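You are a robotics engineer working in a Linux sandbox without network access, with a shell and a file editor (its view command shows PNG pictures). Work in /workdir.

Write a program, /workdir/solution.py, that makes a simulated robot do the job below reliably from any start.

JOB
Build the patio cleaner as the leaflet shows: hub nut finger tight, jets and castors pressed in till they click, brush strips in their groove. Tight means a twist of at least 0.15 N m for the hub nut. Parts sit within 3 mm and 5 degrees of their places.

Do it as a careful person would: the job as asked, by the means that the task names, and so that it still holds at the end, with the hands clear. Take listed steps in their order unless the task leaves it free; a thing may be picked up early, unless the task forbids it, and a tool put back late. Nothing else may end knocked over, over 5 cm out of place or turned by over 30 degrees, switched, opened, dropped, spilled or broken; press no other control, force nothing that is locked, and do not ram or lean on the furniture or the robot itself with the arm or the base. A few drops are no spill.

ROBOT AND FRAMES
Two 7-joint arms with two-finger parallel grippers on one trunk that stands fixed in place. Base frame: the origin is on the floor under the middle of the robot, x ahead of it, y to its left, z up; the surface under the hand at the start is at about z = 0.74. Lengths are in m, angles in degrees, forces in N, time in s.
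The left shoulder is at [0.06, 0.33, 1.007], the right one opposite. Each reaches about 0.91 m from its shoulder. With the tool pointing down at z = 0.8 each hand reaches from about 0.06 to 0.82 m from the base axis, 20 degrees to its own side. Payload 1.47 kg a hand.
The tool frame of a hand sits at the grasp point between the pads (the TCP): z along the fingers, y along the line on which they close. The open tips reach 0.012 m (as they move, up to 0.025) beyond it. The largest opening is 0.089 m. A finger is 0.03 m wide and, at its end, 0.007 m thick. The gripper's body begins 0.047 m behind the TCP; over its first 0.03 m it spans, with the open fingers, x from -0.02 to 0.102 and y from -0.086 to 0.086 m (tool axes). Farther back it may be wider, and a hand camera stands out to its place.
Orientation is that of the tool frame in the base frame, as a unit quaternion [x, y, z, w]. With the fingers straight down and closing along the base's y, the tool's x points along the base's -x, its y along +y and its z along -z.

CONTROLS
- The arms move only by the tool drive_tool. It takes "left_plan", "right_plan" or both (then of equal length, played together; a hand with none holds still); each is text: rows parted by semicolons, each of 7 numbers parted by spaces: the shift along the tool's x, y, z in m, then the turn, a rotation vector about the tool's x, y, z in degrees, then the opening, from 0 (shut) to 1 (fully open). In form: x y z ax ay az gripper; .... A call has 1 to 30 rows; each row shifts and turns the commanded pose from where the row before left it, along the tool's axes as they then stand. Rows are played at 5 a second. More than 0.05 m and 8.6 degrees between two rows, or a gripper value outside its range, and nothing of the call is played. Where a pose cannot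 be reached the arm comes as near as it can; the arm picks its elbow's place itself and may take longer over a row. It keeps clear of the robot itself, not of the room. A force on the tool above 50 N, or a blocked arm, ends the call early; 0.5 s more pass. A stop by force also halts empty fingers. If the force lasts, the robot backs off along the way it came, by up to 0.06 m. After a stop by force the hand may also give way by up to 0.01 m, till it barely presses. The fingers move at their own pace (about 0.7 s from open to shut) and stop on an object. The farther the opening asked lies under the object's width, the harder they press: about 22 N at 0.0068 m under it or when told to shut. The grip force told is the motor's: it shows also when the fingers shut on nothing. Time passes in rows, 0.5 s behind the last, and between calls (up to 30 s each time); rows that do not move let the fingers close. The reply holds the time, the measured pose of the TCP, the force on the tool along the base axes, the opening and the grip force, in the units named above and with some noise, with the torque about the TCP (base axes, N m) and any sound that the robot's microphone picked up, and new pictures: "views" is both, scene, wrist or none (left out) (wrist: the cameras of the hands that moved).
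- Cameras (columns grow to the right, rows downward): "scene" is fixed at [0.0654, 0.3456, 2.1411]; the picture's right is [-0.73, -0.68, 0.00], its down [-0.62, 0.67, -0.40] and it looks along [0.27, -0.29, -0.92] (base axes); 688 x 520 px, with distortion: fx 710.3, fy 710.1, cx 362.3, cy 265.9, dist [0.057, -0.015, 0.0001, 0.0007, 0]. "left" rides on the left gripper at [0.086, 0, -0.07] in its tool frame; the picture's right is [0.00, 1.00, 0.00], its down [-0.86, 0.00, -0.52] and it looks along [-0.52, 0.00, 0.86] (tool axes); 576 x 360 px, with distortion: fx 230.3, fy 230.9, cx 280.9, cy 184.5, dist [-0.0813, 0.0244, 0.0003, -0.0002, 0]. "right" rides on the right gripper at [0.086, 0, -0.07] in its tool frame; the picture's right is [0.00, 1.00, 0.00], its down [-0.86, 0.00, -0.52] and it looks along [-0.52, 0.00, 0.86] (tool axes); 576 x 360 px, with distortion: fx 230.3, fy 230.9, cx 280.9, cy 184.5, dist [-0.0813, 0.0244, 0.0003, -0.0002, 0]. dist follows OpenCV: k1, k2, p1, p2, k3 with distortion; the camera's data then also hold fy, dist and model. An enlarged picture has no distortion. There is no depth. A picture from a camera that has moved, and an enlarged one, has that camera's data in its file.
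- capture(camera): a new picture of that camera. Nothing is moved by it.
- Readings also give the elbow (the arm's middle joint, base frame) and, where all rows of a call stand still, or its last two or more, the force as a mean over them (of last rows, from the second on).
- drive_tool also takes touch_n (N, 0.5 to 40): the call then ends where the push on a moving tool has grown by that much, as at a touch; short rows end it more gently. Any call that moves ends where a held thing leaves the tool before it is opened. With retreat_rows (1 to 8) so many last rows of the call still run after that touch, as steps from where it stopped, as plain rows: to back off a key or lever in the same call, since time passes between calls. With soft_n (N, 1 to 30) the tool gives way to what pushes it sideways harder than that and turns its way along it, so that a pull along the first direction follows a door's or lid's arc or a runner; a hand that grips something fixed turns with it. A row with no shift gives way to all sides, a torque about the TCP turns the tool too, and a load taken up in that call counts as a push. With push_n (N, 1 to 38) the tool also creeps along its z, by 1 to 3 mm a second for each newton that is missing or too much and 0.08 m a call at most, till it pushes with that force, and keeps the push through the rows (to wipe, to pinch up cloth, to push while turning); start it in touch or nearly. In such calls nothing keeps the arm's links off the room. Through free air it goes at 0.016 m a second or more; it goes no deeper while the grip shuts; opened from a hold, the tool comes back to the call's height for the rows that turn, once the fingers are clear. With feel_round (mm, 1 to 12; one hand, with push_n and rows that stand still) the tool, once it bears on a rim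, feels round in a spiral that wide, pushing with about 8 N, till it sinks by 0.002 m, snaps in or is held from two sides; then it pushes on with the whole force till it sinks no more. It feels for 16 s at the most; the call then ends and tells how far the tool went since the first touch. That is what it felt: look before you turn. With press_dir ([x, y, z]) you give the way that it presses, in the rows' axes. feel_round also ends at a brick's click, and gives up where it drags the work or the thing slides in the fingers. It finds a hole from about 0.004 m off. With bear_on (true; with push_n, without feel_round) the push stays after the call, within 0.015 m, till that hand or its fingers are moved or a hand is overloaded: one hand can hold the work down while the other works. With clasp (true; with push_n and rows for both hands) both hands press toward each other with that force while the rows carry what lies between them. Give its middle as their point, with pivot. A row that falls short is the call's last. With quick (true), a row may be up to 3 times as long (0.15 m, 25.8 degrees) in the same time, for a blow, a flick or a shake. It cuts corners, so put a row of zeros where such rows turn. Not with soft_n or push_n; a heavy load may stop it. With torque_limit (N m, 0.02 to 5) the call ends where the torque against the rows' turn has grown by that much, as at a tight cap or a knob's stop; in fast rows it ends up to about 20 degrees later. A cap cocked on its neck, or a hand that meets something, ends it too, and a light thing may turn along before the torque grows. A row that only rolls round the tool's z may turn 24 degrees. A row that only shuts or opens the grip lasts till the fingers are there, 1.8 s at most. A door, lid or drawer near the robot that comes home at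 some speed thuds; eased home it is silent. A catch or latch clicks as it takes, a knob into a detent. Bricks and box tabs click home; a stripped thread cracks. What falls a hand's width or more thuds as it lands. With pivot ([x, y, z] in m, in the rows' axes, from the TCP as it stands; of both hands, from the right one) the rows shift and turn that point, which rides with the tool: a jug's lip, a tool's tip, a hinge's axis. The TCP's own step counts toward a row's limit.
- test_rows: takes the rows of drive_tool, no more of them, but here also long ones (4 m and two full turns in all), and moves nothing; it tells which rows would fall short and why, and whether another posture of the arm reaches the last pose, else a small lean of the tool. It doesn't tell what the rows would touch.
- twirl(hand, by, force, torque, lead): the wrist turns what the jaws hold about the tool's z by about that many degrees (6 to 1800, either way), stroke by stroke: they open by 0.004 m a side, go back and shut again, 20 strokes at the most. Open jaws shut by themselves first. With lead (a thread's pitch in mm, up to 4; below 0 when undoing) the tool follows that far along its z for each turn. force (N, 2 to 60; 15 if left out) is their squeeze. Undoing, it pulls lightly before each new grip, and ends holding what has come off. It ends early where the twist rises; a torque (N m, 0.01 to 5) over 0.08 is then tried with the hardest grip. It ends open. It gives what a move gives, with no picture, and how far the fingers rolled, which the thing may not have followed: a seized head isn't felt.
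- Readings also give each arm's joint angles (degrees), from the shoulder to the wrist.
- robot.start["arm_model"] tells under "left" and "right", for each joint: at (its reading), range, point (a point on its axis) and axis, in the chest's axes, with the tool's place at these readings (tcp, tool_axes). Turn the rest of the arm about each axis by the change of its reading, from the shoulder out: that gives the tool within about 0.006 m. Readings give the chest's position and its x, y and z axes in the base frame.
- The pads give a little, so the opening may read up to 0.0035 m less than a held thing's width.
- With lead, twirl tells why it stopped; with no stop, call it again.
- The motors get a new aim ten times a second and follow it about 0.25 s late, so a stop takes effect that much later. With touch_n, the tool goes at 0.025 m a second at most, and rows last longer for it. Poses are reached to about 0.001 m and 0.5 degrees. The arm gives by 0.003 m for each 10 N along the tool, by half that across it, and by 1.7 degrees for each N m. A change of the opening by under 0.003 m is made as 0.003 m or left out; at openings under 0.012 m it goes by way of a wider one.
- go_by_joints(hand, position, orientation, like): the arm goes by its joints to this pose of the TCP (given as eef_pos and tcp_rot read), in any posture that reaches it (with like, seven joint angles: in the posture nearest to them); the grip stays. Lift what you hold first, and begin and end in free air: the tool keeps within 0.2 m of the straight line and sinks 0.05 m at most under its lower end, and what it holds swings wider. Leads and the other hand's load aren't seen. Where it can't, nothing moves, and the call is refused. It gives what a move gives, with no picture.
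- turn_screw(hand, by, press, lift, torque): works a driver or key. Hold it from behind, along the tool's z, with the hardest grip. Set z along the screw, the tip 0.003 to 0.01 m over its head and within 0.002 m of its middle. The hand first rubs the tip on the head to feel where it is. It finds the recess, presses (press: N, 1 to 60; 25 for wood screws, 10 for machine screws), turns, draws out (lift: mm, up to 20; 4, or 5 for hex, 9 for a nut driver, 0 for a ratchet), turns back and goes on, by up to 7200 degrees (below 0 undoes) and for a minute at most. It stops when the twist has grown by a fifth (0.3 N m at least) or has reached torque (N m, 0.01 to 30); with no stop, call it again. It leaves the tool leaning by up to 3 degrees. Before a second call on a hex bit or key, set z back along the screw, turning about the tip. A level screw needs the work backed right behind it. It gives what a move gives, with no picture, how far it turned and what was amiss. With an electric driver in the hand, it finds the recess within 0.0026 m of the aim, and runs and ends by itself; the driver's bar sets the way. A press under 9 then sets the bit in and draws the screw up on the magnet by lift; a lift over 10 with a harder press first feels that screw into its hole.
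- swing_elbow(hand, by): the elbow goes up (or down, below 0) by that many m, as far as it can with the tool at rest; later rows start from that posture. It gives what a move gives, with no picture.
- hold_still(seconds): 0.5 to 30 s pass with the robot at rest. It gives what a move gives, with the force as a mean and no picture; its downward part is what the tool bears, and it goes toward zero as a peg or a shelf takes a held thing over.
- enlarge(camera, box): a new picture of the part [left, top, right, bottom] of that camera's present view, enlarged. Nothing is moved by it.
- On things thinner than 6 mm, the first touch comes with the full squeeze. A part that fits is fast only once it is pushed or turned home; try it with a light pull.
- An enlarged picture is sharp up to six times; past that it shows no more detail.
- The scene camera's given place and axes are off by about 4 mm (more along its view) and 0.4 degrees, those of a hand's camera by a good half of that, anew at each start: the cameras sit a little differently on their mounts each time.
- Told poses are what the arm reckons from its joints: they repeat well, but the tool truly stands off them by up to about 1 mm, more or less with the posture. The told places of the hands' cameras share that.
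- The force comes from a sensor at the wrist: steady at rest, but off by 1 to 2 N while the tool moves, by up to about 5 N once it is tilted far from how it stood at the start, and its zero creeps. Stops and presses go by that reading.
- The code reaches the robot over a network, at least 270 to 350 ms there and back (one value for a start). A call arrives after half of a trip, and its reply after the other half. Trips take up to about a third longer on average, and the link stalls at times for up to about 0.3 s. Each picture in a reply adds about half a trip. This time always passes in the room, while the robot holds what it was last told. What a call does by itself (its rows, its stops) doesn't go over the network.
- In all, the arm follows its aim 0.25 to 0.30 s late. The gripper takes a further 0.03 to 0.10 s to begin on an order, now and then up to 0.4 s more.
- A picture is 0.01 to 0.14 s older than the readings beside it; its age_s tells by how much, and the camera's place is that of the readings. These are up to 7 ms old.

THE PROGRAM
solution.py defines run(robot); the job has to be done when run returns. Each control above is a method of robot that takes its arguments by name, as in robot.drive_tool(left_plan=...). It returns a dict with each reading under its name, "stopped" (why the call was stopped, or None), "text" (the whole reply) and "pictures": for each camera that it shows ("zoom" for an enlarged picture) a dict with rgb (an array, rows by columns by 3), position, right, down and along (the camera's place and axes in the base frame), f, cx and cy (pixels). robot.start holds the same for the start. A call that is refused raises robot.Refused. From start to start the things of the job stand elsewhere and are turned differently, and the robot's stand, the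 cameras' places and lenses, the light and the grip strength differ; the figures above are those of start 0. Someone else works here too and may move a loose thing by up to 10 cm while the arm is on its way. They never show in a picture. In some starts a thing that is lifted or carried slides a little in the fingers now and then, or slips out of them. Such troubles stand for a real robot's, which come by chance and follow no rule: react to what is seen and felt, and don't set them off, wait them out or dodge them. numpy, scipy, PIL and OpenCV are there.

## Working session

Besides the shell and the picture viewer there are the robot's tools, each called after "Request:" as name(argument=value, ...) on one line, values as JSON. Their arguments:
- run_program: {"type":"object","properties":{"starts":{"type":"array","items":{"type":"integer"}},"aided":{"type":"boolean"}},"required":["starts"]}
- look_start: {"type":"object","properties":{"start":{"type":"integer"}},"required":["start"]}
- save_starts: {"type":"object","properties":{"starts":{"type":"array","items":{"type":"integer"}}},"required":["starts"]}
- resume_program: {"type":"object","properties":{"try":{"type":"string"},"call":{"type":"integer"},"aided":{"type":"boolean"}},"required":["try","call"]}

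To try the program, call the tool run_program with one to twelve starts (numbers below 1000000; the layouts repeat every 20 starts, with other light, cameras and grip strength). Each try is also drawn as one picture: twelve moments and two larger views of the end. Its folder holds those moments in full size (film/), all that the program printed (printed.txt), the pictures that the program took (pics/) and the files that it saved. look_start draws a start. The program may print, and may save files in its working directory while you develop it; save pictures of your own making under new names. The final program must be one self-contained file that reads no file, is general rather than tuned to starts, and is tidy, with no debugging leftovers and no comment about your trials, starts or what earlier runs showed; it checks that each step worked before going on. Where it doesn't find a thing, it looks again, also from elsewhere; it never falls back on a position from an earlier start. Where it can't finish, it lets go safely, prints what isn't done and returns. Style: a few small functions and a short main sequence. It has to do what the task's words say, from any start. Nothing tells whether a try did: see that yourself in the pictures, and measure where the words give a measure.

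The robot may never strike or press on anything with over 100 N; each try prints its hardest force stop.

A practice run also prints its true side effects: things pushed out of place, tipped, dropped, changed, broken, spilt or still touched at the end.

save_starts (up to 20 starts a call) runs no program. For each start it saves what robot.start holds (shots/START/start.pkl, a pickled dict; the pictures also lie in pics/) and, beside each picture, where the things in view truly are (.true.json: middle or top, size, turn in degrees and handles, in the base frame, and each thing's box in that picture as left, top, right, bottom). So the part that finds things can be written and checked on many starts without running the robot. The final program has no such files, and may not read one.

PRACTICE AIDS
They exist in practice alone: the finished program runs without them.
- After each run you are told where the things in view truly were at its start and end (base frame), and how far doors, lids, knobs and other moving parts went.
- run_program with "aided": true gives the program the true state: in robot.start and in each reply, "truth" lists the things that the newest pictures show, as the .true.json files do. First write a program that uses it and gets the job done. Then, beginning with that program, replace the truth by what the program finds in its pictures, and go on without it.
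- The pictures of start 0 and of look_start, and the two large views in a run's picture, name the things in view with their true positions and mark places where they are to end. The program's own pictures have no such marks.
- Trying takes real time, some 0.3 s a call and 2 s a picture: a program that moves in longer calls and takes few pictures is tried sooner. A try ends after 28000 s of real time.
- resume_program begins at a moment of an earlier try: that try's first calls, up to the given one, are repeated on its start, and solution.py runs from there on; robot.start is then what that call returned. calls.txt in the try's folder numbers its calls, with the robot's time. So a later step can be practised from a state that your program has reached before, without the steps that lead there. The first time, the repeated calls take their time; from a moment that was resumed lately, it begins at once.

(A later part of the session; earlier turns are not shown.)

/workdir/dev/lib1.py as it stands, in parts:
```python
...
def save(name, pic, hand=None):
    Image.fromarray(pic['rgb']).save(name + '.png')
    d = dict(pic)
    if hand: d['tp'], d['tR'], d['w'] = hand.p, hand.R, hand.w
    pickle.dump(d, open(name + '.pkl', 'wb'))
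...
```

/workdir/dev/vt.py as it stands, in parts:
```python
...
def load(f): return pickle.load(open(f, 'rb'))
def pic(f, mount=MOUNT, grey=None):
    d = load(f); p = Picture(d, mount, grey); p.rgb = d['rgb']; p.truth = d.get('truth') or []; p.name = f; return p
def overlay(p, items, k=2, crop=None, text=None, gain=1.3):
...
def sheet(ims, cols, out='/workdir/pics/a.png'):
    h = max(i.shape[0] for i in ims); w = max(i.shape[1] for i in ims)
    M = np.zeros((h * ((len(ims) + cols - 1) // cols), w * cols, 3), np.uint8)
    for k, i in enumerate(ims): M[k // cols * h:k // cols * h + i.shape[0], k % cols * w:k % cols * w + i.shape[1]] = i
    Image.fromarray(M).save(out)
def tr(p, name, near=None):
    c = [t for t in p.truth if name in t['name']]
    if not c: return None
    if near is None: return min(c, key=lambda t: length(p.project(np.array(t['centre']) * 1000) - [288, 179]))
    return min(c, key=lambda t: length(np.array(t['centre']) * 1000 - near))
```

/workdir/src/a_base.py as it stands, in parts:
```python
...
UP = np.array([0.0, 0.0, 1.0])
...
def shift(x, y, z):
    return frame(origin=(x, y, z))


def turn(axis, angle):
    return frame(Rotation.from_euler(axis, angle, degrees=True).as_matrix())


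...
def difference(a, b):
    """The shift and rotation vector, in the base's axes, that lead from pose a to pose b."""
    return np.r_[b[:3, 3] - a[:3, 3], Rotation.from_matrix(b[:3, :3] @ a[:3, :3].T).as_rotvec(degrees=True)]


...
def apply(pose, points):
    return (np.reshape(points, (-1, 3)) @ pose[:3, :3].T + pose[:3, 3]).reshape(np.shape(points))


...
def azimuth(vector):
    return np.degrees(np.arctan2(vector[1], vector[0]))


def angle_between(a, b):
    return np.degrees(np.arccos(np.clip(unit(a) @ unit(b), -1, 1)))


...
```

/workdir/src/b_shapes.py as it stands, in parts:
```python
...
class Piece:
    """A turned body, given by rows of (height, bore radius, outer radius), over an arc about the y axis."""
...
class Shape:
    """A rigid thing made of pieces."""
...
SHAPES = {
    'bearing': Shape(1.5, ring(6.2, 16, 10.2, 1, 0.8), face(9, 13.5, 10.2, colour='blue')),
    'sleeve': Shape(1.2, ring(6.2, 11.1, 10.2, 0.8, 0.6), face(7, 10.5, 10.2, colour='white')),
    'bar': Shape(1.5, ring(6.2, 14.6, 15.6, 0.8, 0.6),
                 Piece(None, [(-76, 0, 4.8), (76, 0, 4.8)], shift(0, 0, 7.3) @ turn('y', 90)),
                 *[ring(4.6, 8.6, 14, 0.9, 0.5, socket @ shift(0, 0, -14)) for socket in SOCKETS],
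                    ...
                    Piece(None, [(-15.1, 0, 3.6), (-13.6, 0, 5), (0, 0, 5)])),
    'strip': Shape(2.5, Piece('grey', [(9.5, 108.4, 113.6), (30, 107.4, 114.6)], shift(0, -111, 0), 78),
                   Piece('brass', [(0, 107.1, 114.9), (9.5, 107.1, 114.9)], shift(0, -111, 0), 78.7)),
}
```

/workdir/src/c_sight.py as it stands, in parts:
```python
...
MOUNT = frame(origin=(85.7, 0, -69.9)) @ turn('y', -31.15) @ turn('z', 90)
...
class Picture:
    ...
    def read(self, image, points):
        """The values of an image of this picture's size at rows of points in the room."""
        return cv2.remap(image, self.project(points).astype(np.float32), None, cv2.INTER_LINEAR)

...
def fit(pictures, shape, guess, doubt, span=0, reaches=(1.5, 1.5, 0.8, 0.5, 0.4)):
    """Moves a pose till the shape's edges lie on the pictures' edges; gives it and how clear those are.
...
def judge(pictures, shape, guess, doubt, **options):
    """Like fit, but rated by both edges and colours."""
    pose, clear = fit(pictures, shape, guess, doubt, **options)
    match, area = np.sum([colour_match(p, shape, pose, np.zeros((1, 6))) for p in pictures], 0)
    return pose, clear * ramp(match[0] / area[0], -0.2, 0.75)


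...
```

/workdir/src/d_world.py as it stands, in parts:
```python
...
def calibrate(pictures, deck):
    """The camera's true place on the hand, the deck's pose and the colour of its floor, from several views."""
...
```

```bash
cd /workdir; cut -c1-250 runs/008_start15/log.txt; cat > dev/zs.py <<'E'
import sys,pickle,glob,numpy as np,cv2
from PIL import Image
d=sys.argv[1]; ks=eval(sys.argv[2]); cols=int(sys.argv[3]); sc=float(sys.argv[4]) if len(sys.argv)>4 else .6
ims=[]
for k in ks:
    dd,k=(glob.glob(f'/workdir/runs/{d}_start{k[0]}')[0],k[1]) if isinstance(k,tuple) else (glob.glob(f'/workdir/runs/{d}*')[0],k)
    im=cv2.resize(pickle.load(open(f'{dd}/z{k:03d}.pkl','rb'))['rgb'],(int(576*sc),int(360*sc)),interpolation=cv2.INTER_AREA); cv2.putText(im,dd.split('start')[-1]+'/'+str(k),(3,14),0,.5,(255,255,0),1,cv2.LINE_AA); ims.append(im)
ims+=[ims[0]*0]*(-len(ims)%cols)
Image.fromarray(np.vstack([np.hstack(ims[i:i+cols]) for i in range(0,len(ims),cols)])).save('/workdir/pics/a.png')
E
python3 dev/zs.py 008 "range(1,37)" 6 .5
```

```text
  22.0 deck deck [445 -99 782] err [0.4 0.6 3.5] tilt 0/0 yaw -0.1/-90.0 0.44107946266257625
  25.6 leaflet [ 765.  -160.8  740. ] -8.0 0.49008483 []
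  34.0    #10 l  {} [450.2 -96.5 972.4] w88.8 F [-0.3  0.  -0.2] q [  0  38  67  87 -35  79 -79] ['left_mean force: [-0.23, 0.05, -0.12]', 'right_mean force: [-0.02, -0.08, 0.09]']
  38.9    #12 l  {} [393.5 -41.4 944.2] w88.8 F [ 0.9  1.  -0.1] q [-71  13 119 137 -25  26  18] ['left_mean force: [0.75, 1.08, 0.04]', 'right_mean force: [0.1, 0.06, -0.05]']
  43.8    #14 l  {} [ 442.4 -103.7  971.6] w88.8 F [-0.5 -0.2 -0.1] q [-85 -35 117  87  32  77  81] ['left_mean force: [-0.52, -0.2, -0.02]', 'right_mean force: [0.02, 0.15, 0.1]']
  43.8 cal [-0.2  0.5  1.3 -0.  -0.1 -0. ] 0.1263162326156396 deck [ 444 -100  782] err [-0.5  0.2  3.4] tilt 0/0 yaw -0.0/-90.0
  48.6    #16 l  {} [297.8 205.1 999.3] w88.8 F [-0.1  0.4  0.1] q [-89  73 143 151 -44  91  46] ['left_mean force: [-0.23, 0.95, 0.02]', 'right_mean force: [0.03, 0.06, 0.05]']
  48.6 tile 6 -120 300 4.7s [('castor', 0.32), ('castor', 0.31)]
  56.1    #18 l  {} [426.3 196.1 989.9] w88.8 F [0.  0.8 0.3] q [-84  59 127 141 -62  77  50] ['left_mean force: [0.84, 0.42, 0.18]', 'right_mean force: [0.02, 0.14, 0.22]']
  56.1 tile 7 50 300 6.5s [('strip', 0.35), ('strip', 0.51), ('strip', 0.35), ('strip', 0.28), ('strip', 0.26), ('strip', 0.41), ('castor', 0.29), ('nut', 0.25)]
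  65.9    #20 l  {} [586.5 230.5 989.8] w88.8 F [0.7 1.  0.4] q [-70  66 106 118 -71  72  -8] ['left_mean force: [1.03, 0.92, 0.37]', 'right_mean force: [0.03, 0.17, 0.28]']
  65.9 tile 8 220 300 7.5s [('nut', 0.56), ('nut', 0.28), ('nut', 0.38), ('nut', 0.3), ('sleeve', 0.53), ('sleeve', 0.27)]
  65.9 survey strip [393.9 140.1 770.7] (no truth) 0.51
  76.5    #22 l  {} [376.8 235.7 865.1] w88.8 F [ 2.1  1.1 -0.3] q [-109   97   94  156  -67   67  -29] ['left_mean force: [2.04, 1.03, -0.4]', 'right_mean force: [0.08, 0.05, 0.27]']
  80.0    #24 l  {} [379.2 152.1 904. ] w88.8 F [0. 0. 0.] q [-66  60 112 141 -60  82   1] ['left_mean force: [-0.06, -0.14, 0.11]', 'right_mean force: [-0.07, 0.18, 0.26]']
  80.0   insp 9 strip [459 142 767] err [1.9 1.9 1.1] tilt 0/0 yaw -89.5/-90.0 0.41 2.4s
  80.0   insp 9 strip [284 147 767] err [-1.  -5.8  0.8] tilt 1/0 yaw -84.4/-81.0 0.41 2.4s
  80.0   insp 9 strip [396 141 768] err [0.8 1.4 2.2] tilt 1/0 yaw -89.9/-90.0 0.41 2.4s
  80.0 survey strip [457.6 138.3 762.8] (no truth) 0.41
  86.4    #26 l  {} [402.5 201.7 866.8] w88.8 F [1.1 1.2 0.1] q [-100   80   97  159  -80   51   40] ['left_mean force: [1.25, 1.13, -0.01]', 'right_mean force: [-0.02, -0.02, 0.21]']
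  90.0    #28 l  {} [405.1 122.5 884.6] w88.8 F [-0.3  0.6  0.1] q [-56  45 105 139 -67  75  54] ['left_mean force: [-0.34, 0.59, 0.04]', 'right_mean force: [0.12, 0.21, 0.2]']
  90.0   insp 11 strip [457 140 770] err [0.1 0.  3.6] tilt 1/0 yaw -90.2/-90.0 0.51 0.9s
  90.0   insp 11 strip [392 124 768] err [ -2.7 -16.3   2.3] tilt 1/0 yaw -99.5/-90.0 0.41 0.9s
  90.0 survey strip [615.5 229.9 754.9] (no truth) 0.35
  94.4    #30 l  {} [554.9 278.6 866.1] w88.8 F [0.9 1.2 0. ] q [-85  74  91 131 -75  52  41] ['left_mean force: [1.13, 1.19, -0.13]', 'right_mean force: [0.0, 0.1, 0.26]']
  97.8    #32 l  {} [556.2 200.1 873.1] w88.8 F [-0.4  0.5  0.3] q [-51  49  87 121 -78  75  53] ['left_mean force: [-0.33, 0.47, 0.4]', 'right_mean force: [-0.13, 0.1, 0.13]']
  97.8   insp 13 strip [614 231 750] err [ 0.5  0.6 -4.5] tilt 95/91 yaw 107.5/108.0 0.33 4.1s
  97.8   insp 13 strip [611 238 749] err [-1.8  7.7 -6.2] tilt 93/91 yaw 108.0/108.0 0.29 4.1s
  97.8   insp 13 strip [618 219 749] err [  4.9 -11.3  -6.1] tilt 92/91 yaw 107.1/108.0 0.3 4.1s
  97.8   insp 13 strip [604 258 748] err [-8.8 28.3 -6.8] tilt 97/91 yaw 109.0/108.0 0.29 4.1s
  97.8   insp 13 strip [620 240 749] err [ 7.2 10.4 -6.4] tilt 88/91 yaw -72.8/108.0 0.25 4.1s
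  97.8   insp 13 strip [621 206 748] err [  8.1 -24.2  -6.7] tilt 97/91 yaw 106.1/108.0 0.25 4.1s
 111.6    #36 r  {} [443.1 -93.9 971. ] w88.8 F [-0.1  0.1  0.2] q [-52 -20  77 120  21  67  84] ['left_mean force: [-0.24, -0.13, 0.09]', 'right_mean force: [0.5, 0.58, 0.11]']
 116.5    #38 r  {} [ 377.4 -139.8  944.7] w88.8 F [ 0.   0.8 -0.2] q [  2 -39  32 159  35  35 -25] ['left_mean force: [0.01, -0.02, -0.23]', 'right_mean force: [-0.23, 0.8, 0.11]']
 121.4    #40 r  {} [ 449.4 -102.7  973. ] w88.8 F [-0.2  0.   0.2] q [   4   -4   25  120    2   64 -102] ['left_mean force: [-0.1, 0.15, -0.07]', 'right_mean force: [0.03, 0.06, 0.11]']
 121.4 cal [-0.3  0.3 -6.5  0.  -0.3 -0. ] 0.2081630878271631 deck [ 444 -101  782] err [-1.4 -1.4  3.3] tilt 0/0 yaw 0.0/-90.0
 126.5    #42 r  {} [ 303.8 -140.3  996.5] w88.8 F [-0.1  0.4  0.2] q [  0 -50  27 151  31  68 -30] ['left_mean force: [0.04, -0.14, -0.41]', 'right_mean force: [-0.27, 0.36, 0.09]']
 126.5 tile 18 -120 0 6.7s [('jet', 0.49), ('jet', 0.46), ('strip', 0.26), ('bar', 0.39), ('bearing', 0.33), ('bearing', 0.29), ('nut', 0.35), ('sleeve', 0.37)]
 136.0    #44 r  {} [ 429.5 -129.2  988.6] w88.8 F [-0.1  0.6  0. ] q [-14 -32  39 143  28  44 -21] ['left_mean force: [0.1, -0.07, 0.16]', 'right_mean force: [0.67, 0.79, -0.1]']
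 136.0 tile 19 50 0 7.7s [('jet', 0.49), ('jet', 0.51), ('castor', 0.26), ('nut', 0.32), ('nut', 0.26), ('nut', 0.31), ('nut', 0.29), ('nut', 0.31), ('nut', 0.25), ('sleeve', 0.5)]
 146.2    #46 r  {} [ 561.3 -123.6  981.3] w88.8 F [-0.3  0.5 -0.2] q [-36  -6  58 130   1  25   2] ['left_mean force: [-0.35, -0.44, -0.03]', 'right_mean force: [0.58, 0.72, -0.14]']
 146.2 tile 20 220 0 6.6s [('castor', 0.25), ('nut', 0.33), ('nut', 0.27)]
 156.7    #48 r  {} [ 298.  -408.4 1001.4] w88.8 F [0.  0.5 0.2] q [-27 -54   2 155   9  73 -59] ['left_mean force: [-0.06, -0.21, -0.02]', 'right_mean force: [-0.83, 0.09, 0.07]']
 156.7 tile 21 -120 -300 5.7s [('jet', 0.36), ('castor', 0.32), ('bar', 0.33), ('bearing', 0.4), ('nut', 0.63), ('nut', 0.27)]
 165.8    #50 r  {} [ 423.3 -370.6  987.3] w88.8 F [-0.2  0.2 -0.3] q [-35 -42  29 153  22  46 -14] ['left_mean force: [-0.19, -0.21, -0.18]', 'right_mean force: [0.18, 0.41, -0.13]']
 165.8 tile 22 50 -300 3.4s [('jet', 0.47), ('jet', 0.46), ('castor', 0.34), ('castor', 0.46), ('castor', 0.33), ('castor', 0.51), ('castor', 0.52), ('castor', 0.32), ('bar', 0.35), ('sleeve', 0.57)]
 172.1    #52 r  {} [ 557.9 -374.1  980.1] w88.8 F [-0.3  0.4 -0.3] q [-48 -16  44 139  13  24  -7] ['left_mean force: [-0.27, -0.21, 0.08]', 'right_mean force: [0.6, 0.33, -0.16]']
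 172.1 tile 23 220 -300 4.2s [('jet', 0.47), ('castor', 0.45), ('castor', 0.52), ('castor', 0.29), ('castor', 0.27)]
 172.1 survey nut [ 321.8 -416.   760.6] (no truth) 0.63
 180.6    #54 r  {} [ 303.6 -427.1  894. ] w88.8 F [0.1 0.1 0.3] q [-27 -45   6 168   4  51 -98] ['left_mean force: [0.03, -0.13, -0.05]', 'right_mean force: [-0.3, 0.12, -0.11]']
 184.0    #56 r  {} [ 301.  -511.6  853.3] w88.8 F [-0.3  1.1  0.5] q [ -26    0  -29  140   27   72 -141] ['left_mean force: [-0.08, 0.01, 0.07]', 'right_mean force: [-0.34, 0.8, 0.01]']
 184.0   insp 24 nut [ 323 -416  760] err [-0.6 -0.8  3.1] tilt 11/0 yaw -178.7/-34.0 0.53 0.2s
 184.0 survey sleeve [ 448.4 -435.7  756.7] (no truth) 0.57
 190.4    #58 r  {} [ 417.7 -345.2  852.1] w88.8 F [-0.1 -0.2 -0.3] q [-62 -41  82 154   7  34  68] ['left_mean force: [-0.04, -0.02, -0.11]', 'right_mean force: [0.07, -0.26, -0.75]']
 193.9    #60 r  {} [ 419.6 -429.   889.4] w88.8 F [-0.4  0.4  0.2] q [-49 -19  31 149  25  44  27] ['left_mean force: [-0.22, -0.3, 0.02]', 'right_mean force: [-0.17, 0.37, 0.13]']
 193.9   insp 26 sleeve [ 450 -434  757] err [-1.4  0.7  2. ] tilt 0/0 yaw 43.7/-161.0 0.72 0.2s
 193.9 survey castor [ 601.2 -250.   748.7] (no truth) 0.52
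 198.6    #62 r  {} [ 542.2 -218.   866.1] w88.8 F [-0.3  0.2 -0.1] q [-42  16  64 128 -54  46  44] ['left_mean force: [-0.17, -0.19, 0.19]', 'right_mean force: [-0.06, 0.06, -0.44]']
 201.9    #64 r  {} [ 541.9 -297.9  860.4] w88.8 F [-0.3  1.   0.1] q [-86  35  82 139 -28  22  11] ['left_mean force: [-0.01, 0.14, -0.24]', 'right_mean force: [0.02, 0.98, 0.03]']
 201.9   insp 28 castor [ 602 -254  754] err [-0.8 -0.6  0.8] tilt 89/90 yaw -98.6/82.0 0.66 1.1s
 201.9 survey castor [ 568.1 -369.2  760.7] (no truth) 0.52
 206.5    #66 r  {} [ 506.1 -324.4  873.7] w88.8 F [-0.3  0.  -0.3] q [-110    7  117  142  -53   37   47] ['left_mean force: [0.05, 0.12, -0.03]', 'right_mean force: [-0.22, 0.06, -0.28]']
 209.8    #68 r  {} [ 506.6 -403.1  875.4] w88.8 F [-0.4  0.9  0.1] q [-109   40   91  140  -33   33   17] ['left_mean force: [0.04, -0.03, -0.01]', 'right_mean force: [-0.26, 0.83, -0.02]']
 209.8   insp 30 castor [ 568 -370  764] err [-1.3 -0.5 -0. ] tilt 90/90 yaw -24.4/156.0 0.59 0.9s
 209.8 survey castor [ 313.8 -541.6  752.8] (no truth) 0.51
 214.8    #70 r  {} [ 276.5 -543.8  882.3] w88.8 F [-0.1  0.4 -0.2] q [-166   69  119  162  -63   68  -55] ['left_mean force: [0.05, 0.04, 0.03]', 'right_mean force: [-0.4, 0.29, -0.22]']
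 218.3    #72 r  {} [ 273.9 -625.6  848.3] w88.8 F [-0.1  1.1  0.2] q [-144   72   89  124  -39   82  -73] ['left_mean force: [-0.13, -0.03, 0.24]', 'right_mean force: [-0.27, 0.92, -0.33]']
 218.3 survey jet [ 569.2 -306.5  757.1] (no truth) 0.51
 222.6    #74 r  {} [ 509.5 -269.9  871.4] w88.8 F [-0.2  0.1 -0.3] q [-117    1  131  139  -42   35   38] ['left_mean force: [-0.13, -0.13, 0.04]', 'right_mean force: [-0.06, 0.19, -0.29]']
 226.1    #76 r  {} [ 510.4 -348.9  870.8] w88.8 F [-0.2  1.   0.1] q [-105   25   94  144   -4   24   -6] ['left_mean force: [0.03, -0.07, 0.12]', 'right_mean force: [-0.22, 0.93, 0.01]']
 226.1   insp 34 jet [ 568 -303  760] err [-1.7 -0.4  1. ] tilt 92/93 yaw 19.7/5.0 0.68 0.5s
 226.1 survey jet [ 479.8 -354.2  756.3] (no truth) 0.49
 230.2    #78 r  {} [ 418.6 -311.8  869.7] w88.8 F [-0.1  0.3 -0.2] q [-138   22  150  157  -57   42   53] ['left_mean force: [-0.23, -0.27, -0.08]', 'right_mean force: [-0.11, 0.29, -0.33]']
 233.5    #80 r  {} [ 419.3 -390.7  872. ] w88.8 F [-0.3  1.2  0. ] q [-134   45  108  156  -35   34   14] ['left_mean force: [0.06, -0.15, 0.04]', 'right_mean force: [-0.28, 1.02, 0.11]']
 233.5   insp 36 jet [ 480 -350  760] err [-1.  -1.   0.7] tilt 92/93 yaw -18.9/176.0 0.62 0.5s
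 233.5 survey bearing [ 266.7 -217.   742.8] (no truth) 0.4
 239.7    #82 r  {} [ 294.2 -224.2  874.4] w88.8 F [0.1 0.2 0.1] q [-97  49 124 155 -38  73 -57] ['left_mean force: [0.16, -0.13, 0.07]', 'right_mean force: [0.09, 0.14, 0.21]']
 243.2    #84 r  {} [ 295.6 -307.1  837.7] w88.8 F [-0.2  1.1  0.2] q [-126   81   94  158  -46   74  -98] ['left_mean force: [-0.07, -0.01, -0.23]', 'right_mean force: [0.23, 1.03, -0.47]']
 243.2   insp 38 bearing [ 271 -224  754] err [ 0.3 -2.3 -0.8] tilt 6/0 yaw 45.5/-100.0 0.62 0.3s
 243.2 survey bar [ 376.3 -352.3  759.8] (no truth) 0.39
 250.3    #86 r  {} [ 334.9 -268.2  856.8] w88.8 F [ 0.   0.1 -0.5] q [-114   22  151  158  -50   66  116] ['left_mean force: [0.04, -0.1, -0.02]', 'right_mean force: [-0.04, 0.18, -0.82]']
 253.8    #88 r  {} [ 338.9 -351.3  889.1] w88.8 F [-0.1  0.6  0.2] q [-138   67  125  165  -51   63   83] ['left_mean force: [-0.23, 0.05, -0.02]', 'right_mean force: [-0.01, 0.46, 0.15]']
 253.8   insp 40 bar [ 377 -351  759] err [-0.  -1.   1.4] tilt 1/0 yaw -90.1/-90.0 0.39 1.5s
 253.8 survey castor [ 481.5 -429.7  772.6] (no truth) 0.34
 259.0    #90 r  {} [ 422.1 -376.8  882.1] w88.8 F [-0.3  0.3 -0.3] q [-118   40  123  156  -74   61   62] ['left_mean force: [-0.04, 0.03, 0.32]', 'right_mean force: [0.06, 0.12, -0.28]']
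 262.2    #92 r  {} [ 424.2 -455.6  892.2] w88.8 F [-0.1  0.7  0. ] q [-128   68  104  146  -56   58   34] ['left_mean force: [-0.07, -0.19, 0.18]', 'right_mean force: [-0.29, 0.63, 0.33]']
 262.2   insp 42 castor [ 481 -436  764] err [-1.2 -2.   0. ] tilt 92/90 yaw 157.7/158.0 0.54 1.4s
 267.7 counts [1, 1, 1, 1, 2, 4, 4]
```

View /workdir/pics/a.png

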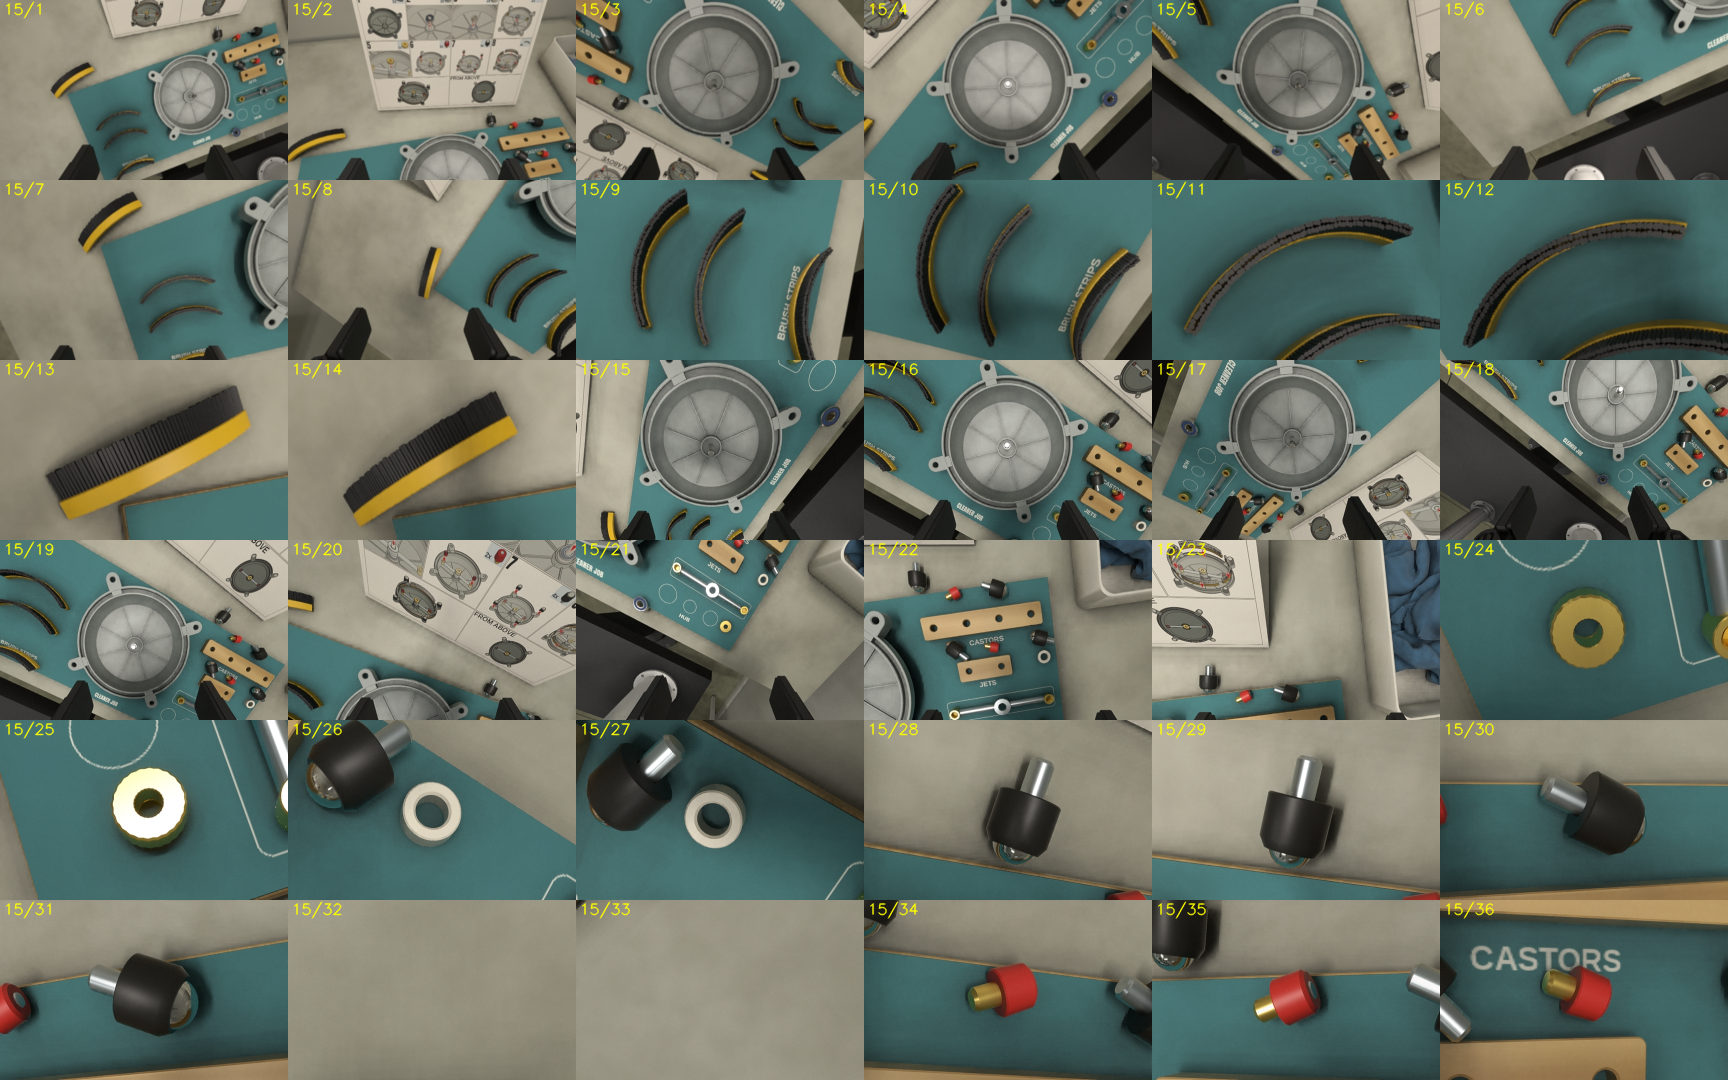

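```bash
cd /workdir; cat >> dev/vt.py <<'E'
MID = {'castor': (0, 0, 6), 'jet': (0, 0, 1.5), 'bearing': (0, 0, 5), 'sleeve': (0, 0, 5), 'nut': (0, 0, 6.5), 'bar': (0, 0, 8), 'strip': (0, -12.3, 15.5), 'deck': (0, 0, 29)}
def zp(d, k, mount=None):
    f = glob.glob(f'/workdir/runs/{d}/z{k:03d}.pkl')[0]; x = load(f); return pic(f, x['mount'] if mount is None else mount, x['grey'])
def vs(kind, pose, p):
    c = apply(pose, MID[kind]); t = tr(p, kind, c)
    if t is None: return 'none'
    return 'err %s tilt %.1f/%d yaw %.1f/%.0f' % ((c - np.array(t['centre']) * 1000).round(1), angle_between(pose[:3, 2], UP), t['tilt'], azimuth(pose[:3, 0]), t['yaw'])
E
cat > dev/t10.py <<'E'
exec(open('/workdir/dev/vt.py').read())
d='008_start15'
m,g,D,res=calibrate([zp(d,k) for k in (3,4,5)],shift(445,-100,750)); print(difference(MOUNT,m),D[:3,3],res)
P=[zp(d,k,m) for k in range(9,15)]
print(tr(P[2],'strip'),tr(P[4],'strip'))
S=SHAPES['strip']
a=shift(457,140,765.5)@turn('z',-90)@shift(0,12.3,-15.5)
ims=[overlay(p,[(S,a)],1.5) for p in P[2:4]]
for roll in (90,-90):
  for yaw in (108,-72):
    b=shift(613,230,755)@turn('z',yaw)@turn('x',roll)@shift(0,12.3,-15.5)
    r=judge(P[4:],S,b,(3,5)); print(roll,yaw,r[1],vs('strip',r[0],P[4]))
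    if r[1]>.25 and len(ims)<6: ims+=[overlay(p,[(S,b)],1.5) for p in P[4:]]
sheet(ims,2)
E
python3 dev/t10.py
```

```text
[-0.86  0.63  3.93  0.02 -0.01  0.  ] [ 444.68 -100.07  750.06] 0.08804137344080296
{'name': 'brush strip', 'centre': [0.457, 0.14, 0.766], 'size': [0.145, 0.031, 0.031], 'yaw': -90.0, 'tilt': 0, 'foot_top_z': [0.75, 0.781]} {'name': 'brush strip', 'centre': [0.613, 0.23, 0.755], 'size': [0.145, 0.031, 0.031], 'yaw': 108.0, 'tilt': 91, 'foot_top_z': [0.74, 0.771]}
90 108 0.3521679066025883 err [-0.3 -0.3  0.2] tilt 90.0/91 yaw 107.5/108
90 -72 0.16400003082194736 err [-1.3 -0.8  0.6] tilt 89.7/91 yaw -72.5/108
-90 108 0.09393608213734203 err [-0.4 -0.2 -0.2] tilt 88.5/91 yaw 107.3/108
-90 -72 0.2874203961068518 err [ 0.6 -0.2 -0.2] tilt 91.8/91 yaw -72.7/108
```

View /workdir/pics/a.png

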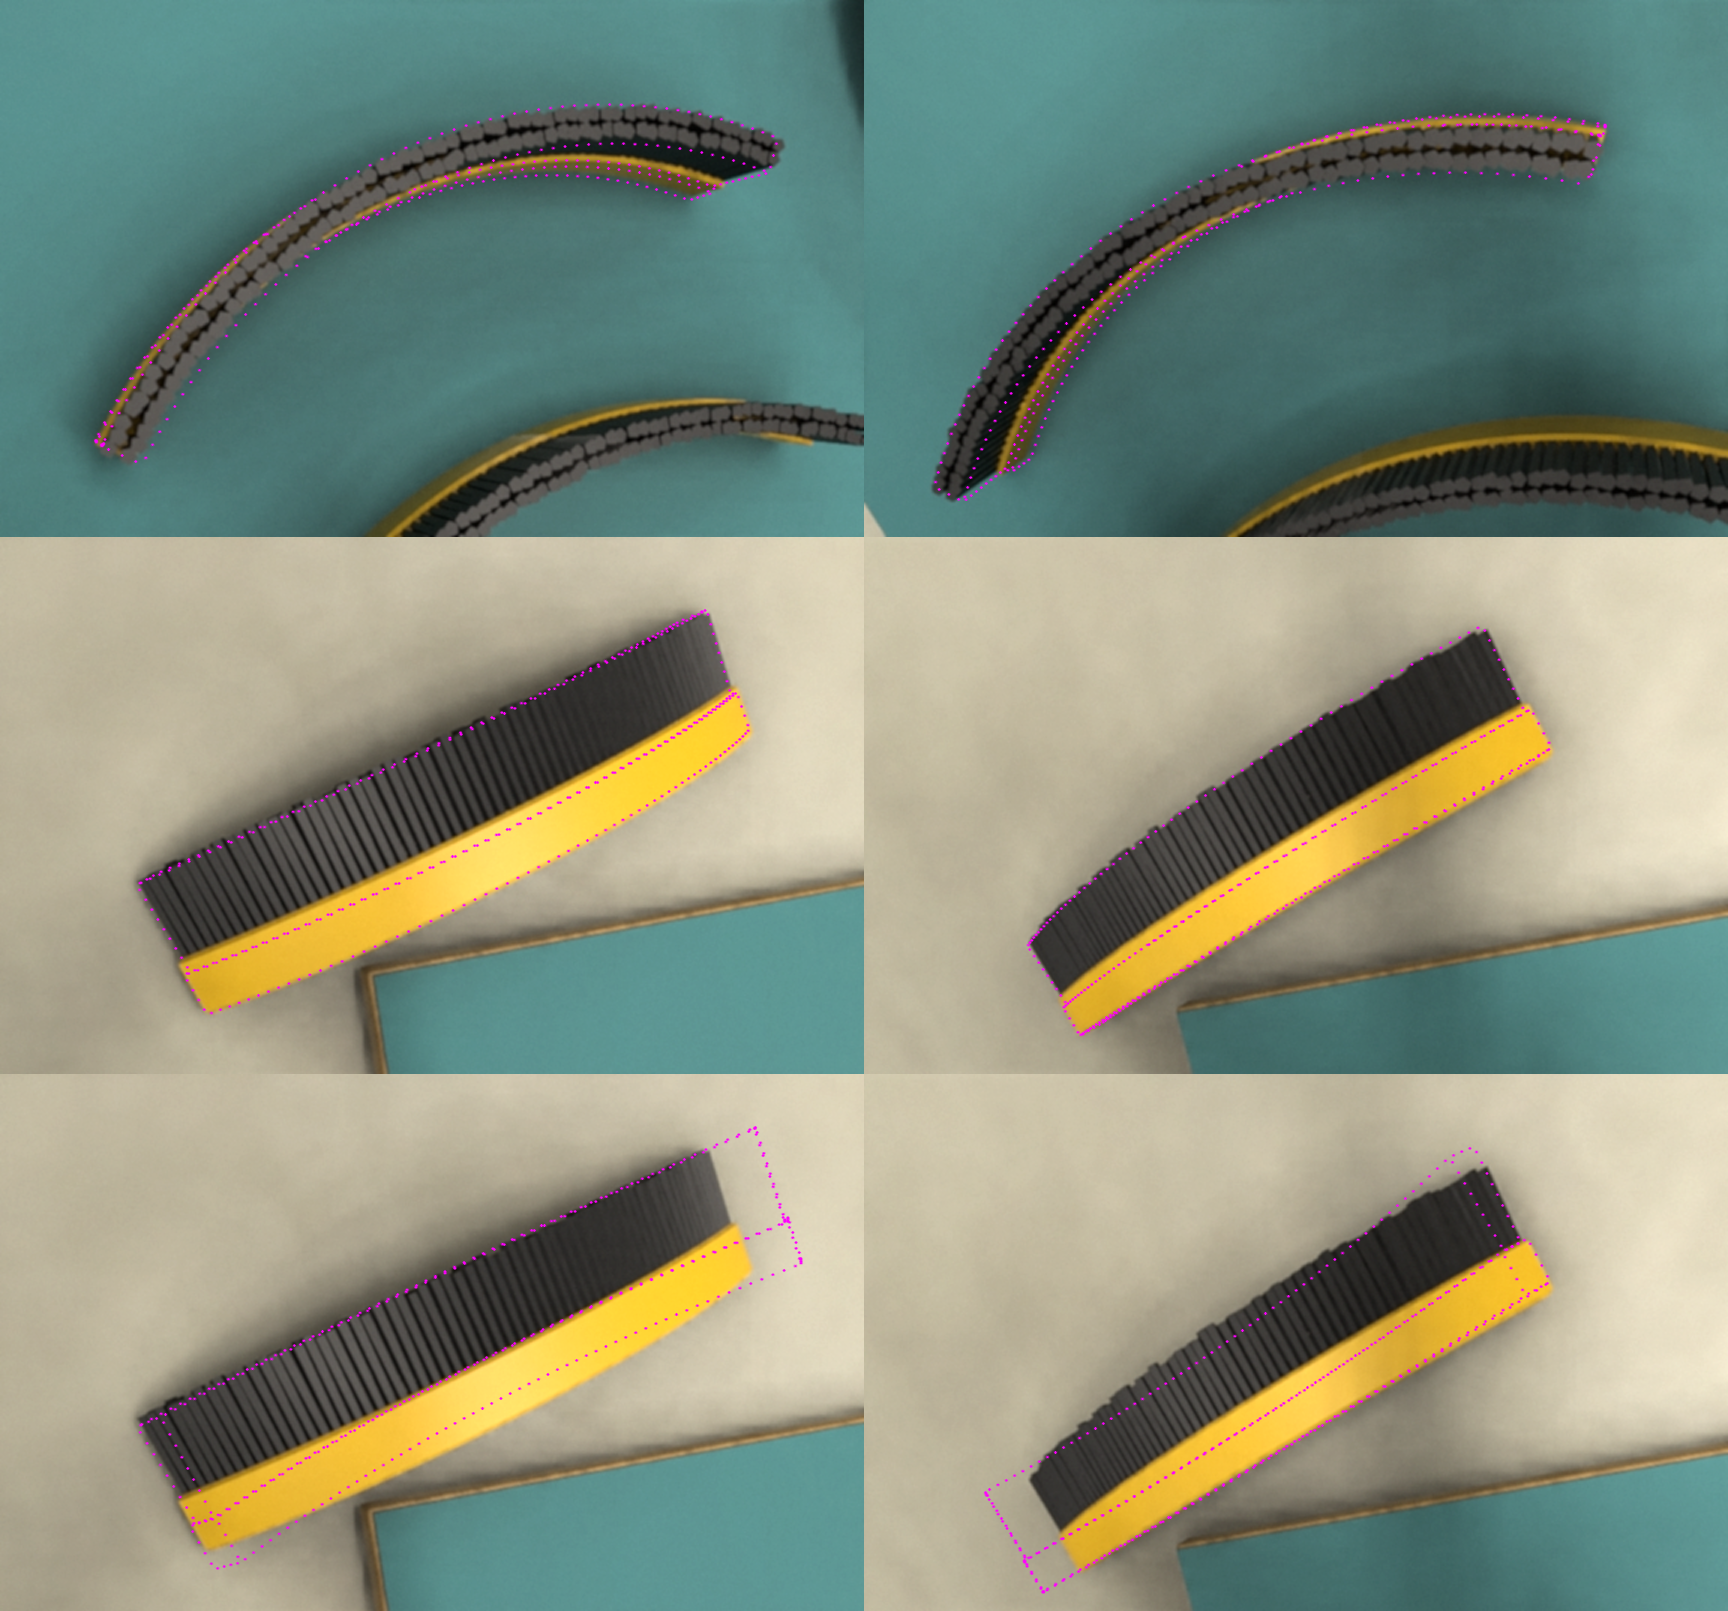

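```bash
cd /workdir; cat > dev/t11.py <<'E'
exec(open('/workdir/dev/vt.py').read())
d='008_start15'
m,g,D,res=calibrate([zp(d,k) for k in (3,4,5)],shift(445,-100,750))
P=[zp(d,k,m) for k in range(9,15)]
up=lambda x,y,yaw,z=765.5,roll=0: shift(x,y,z)@turn('z',yaw)@turn('x',roll)@shift(0,12.3,-15.5)
cases=[(P[2:4],up(457,140,-90)),(P[:2],up(457,140,-90)),(P[:2],up(395,140,-90)),(P[4:],up(613,230,108,755,90))]
M,G=[load(f'/workdir/dev/{n}.pkl') for n in('mounts','grey')]
for s in range(0,10,1):
    f=sorted(glob.glob(f'/workdir/runs/007_start{s}/p*_strip.pkl'))[0]; p=pic(f,M[s,'left'],G[s,'left']); t=tr(p,'strip')
    if t['tilt']<2: c=np.array(t['centre'])*1000; cases.append(([p],up(c[0],c[1],t['yaw'],t['foot_top_z'][0]*1000+15.5)))
def mk(v):
    h,b,t0,t1,H,a1,a2=v
    return Shape(2.5,Piece('grey',[(h,111-t0,111+t0),(H,111-t1,111+t1)],shift(0,-111,0),a1),Piece('brass',[(0,111-b,111+b),(h,111-b,111+b)],shift(0,-111,0),a2))
def sc(v):
    S=mk(v); return np.mean([fit(p,S,g,(1,1),reaches=(1,.5,.4))[1] for p,g in cases])
v=np.array([12,3.9,2.8,3.3,30.3,78,78.7]); st=np.array([.4,.25,.3,.3,.4,.4,.4]); b=sc(v); print(len(cases),sc([9.5,3.9,2.6,3.6,30,78,78.7]),b)
for it in range(4):
    for i in range(7):
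        for sg in (1,-1):
            w=v.copy(); w[i]+=sg*st[i]; c=sc(w)
            if c>b: v,b=w,c; break
    print(v,b); st*=.75
S=mk(v)
for p,g in cases:
    r=judge(p,S,g,(3,5)); print(round(r[1],2),vs('strip',r[0],p[0]))
E
python3 dev/t11.py
```

```text
13 0.4238836272563137 0.45932031839279774
[12.4  3.9  2.5  3.  30.7 78.  79.1] 0.5295956978813317
[12.4   3.9   2.27  3.   31.   78.3  78.8 ] 0.537770449496296
[12.62  3.76  2.27  3.   31.   78.08 78.8 ] 0.5470296379100067
[12.62  3.76  2.27  3.   31.   78.08 78.8 ] 0.5470296379100067
0.62 err [ 0.3 -0.   0.1] tilt 0.4/0 yaw -90.2/-90
0.61 err [0.5 0.4 0.5] tilt 1.7/0 yaw -90.2/-90
0.54 err [0.5 0.3 0.4] tilt 0.8/0 yaw -90.0/-90
0.66 err [-0.4 -0.2 -0.1] tilt 91.2/91 yaw 107.5/108
0.58 err [ 0.3  0.3 -0.9] tilt 1.0/0 yaw 103.9/104
0.51 err [ 0.9  0.6 -2.3] tilt 1.1/0 yaw 103.8/104
0.6 err [ 0.9  0.  -0.7] tilt 0.9/0 yaw -85.2/-85
0.57 err [-1.   0.3 -1.2] tilt 0.1/0 yaw 75.6/77
0.6 err [ 1.   0.3 -0.4] tilt 0.4/0 yaw -89.8/-90
0.55 err [ 0.7 -0.2 -0.7] tilt 1.0/0 yaw -93.8/-93
0.64 err [-0.4  0.3 -1.1] tilt 0.7/0 yaw 73.8/74
0.59 err [ 1.1 -0.7 -0.7] tilt 1.1/0 yaw -93.6/-93
0.56 err [ 0.9  0.  -0.4] tilt 0.9/0 yaw -89.7/-90
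```

```bash
cd /workdir; python3 - <<'E'
s=open('src/b_shapes.py').read()
s=s.replace("Piece('grey', [(9.5, 108.4, 113.6), (30, 107.4, 114.6)], shift(0, -111, 0), 78)","Piece('grey', [(12.5, 108.7, 113.3), (31, 108, 114)], shift(0, -111, 0), 78)")
s=s.replace("Piece('brass', [(0, 107.1, 114.9), (9.5, 107.1, 114.9)], shift(0, -111, 0), 78.7)","Piece('brass', [(0, 107.2, 114.8), (12.5, 107.2, 114.8)], shift(0, -111, 0), 78.8)")
open('src/b_shapes.py','w').write(s)
E
cat > dev/t10.py <<'E'
exec(open('/workdir/dev/vt.py').read())
d='008_start15'
m,g,D,res=calibrate([zp(d,k) for k in (15,16,17)],shift(445,-100,750)); print(difference(MOUNT,m),D[:3,3],res)
ims=[]
for kind,k,a in (('bar',40,shift(377,-350,750)@turn('z',-90)),('nut',24,shift(324,-415,750)),('bearing',38,shift(271,-222,750))):
    P=[zp(d,j,m) for j in (k,k+1)]; S=SHAPES[kind]
    r=judge(P,S,a,(3,5)); print(kind,r[1],fit(P,S,a,(3,5))[1],vs(kind,r[0],P[0]))
    ims+=[overlay(p,[(S,r[0])],1.5 if kind=='bar' else 1.3,None if kind=='bar' else (864,330)) for p in P]
sheet(ims,2)
E
python3 dev/t10.py
```

```text
[-0.85  0.19 -3.8  -0.02 -0.25 -0.01] [ 443.9  -101.23  749.97] 0.08539542382703505
bar 0.4275431390628342 0.46456816440283016 err [ 0.2 -1.2  0.4] tilt 0.4/0 yaw -90.1/-90
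nut 0.6339957318038315 0.6339957318038315 err [-0.7  0.1  1.8] tilt 3.0/0 yaw -0.0/-34
bearing 0.41927786180306026 0.42495324418440966 err [-0.  -0.9 -0.5] tilt 3.0/0 yaw -0.0/-100
```

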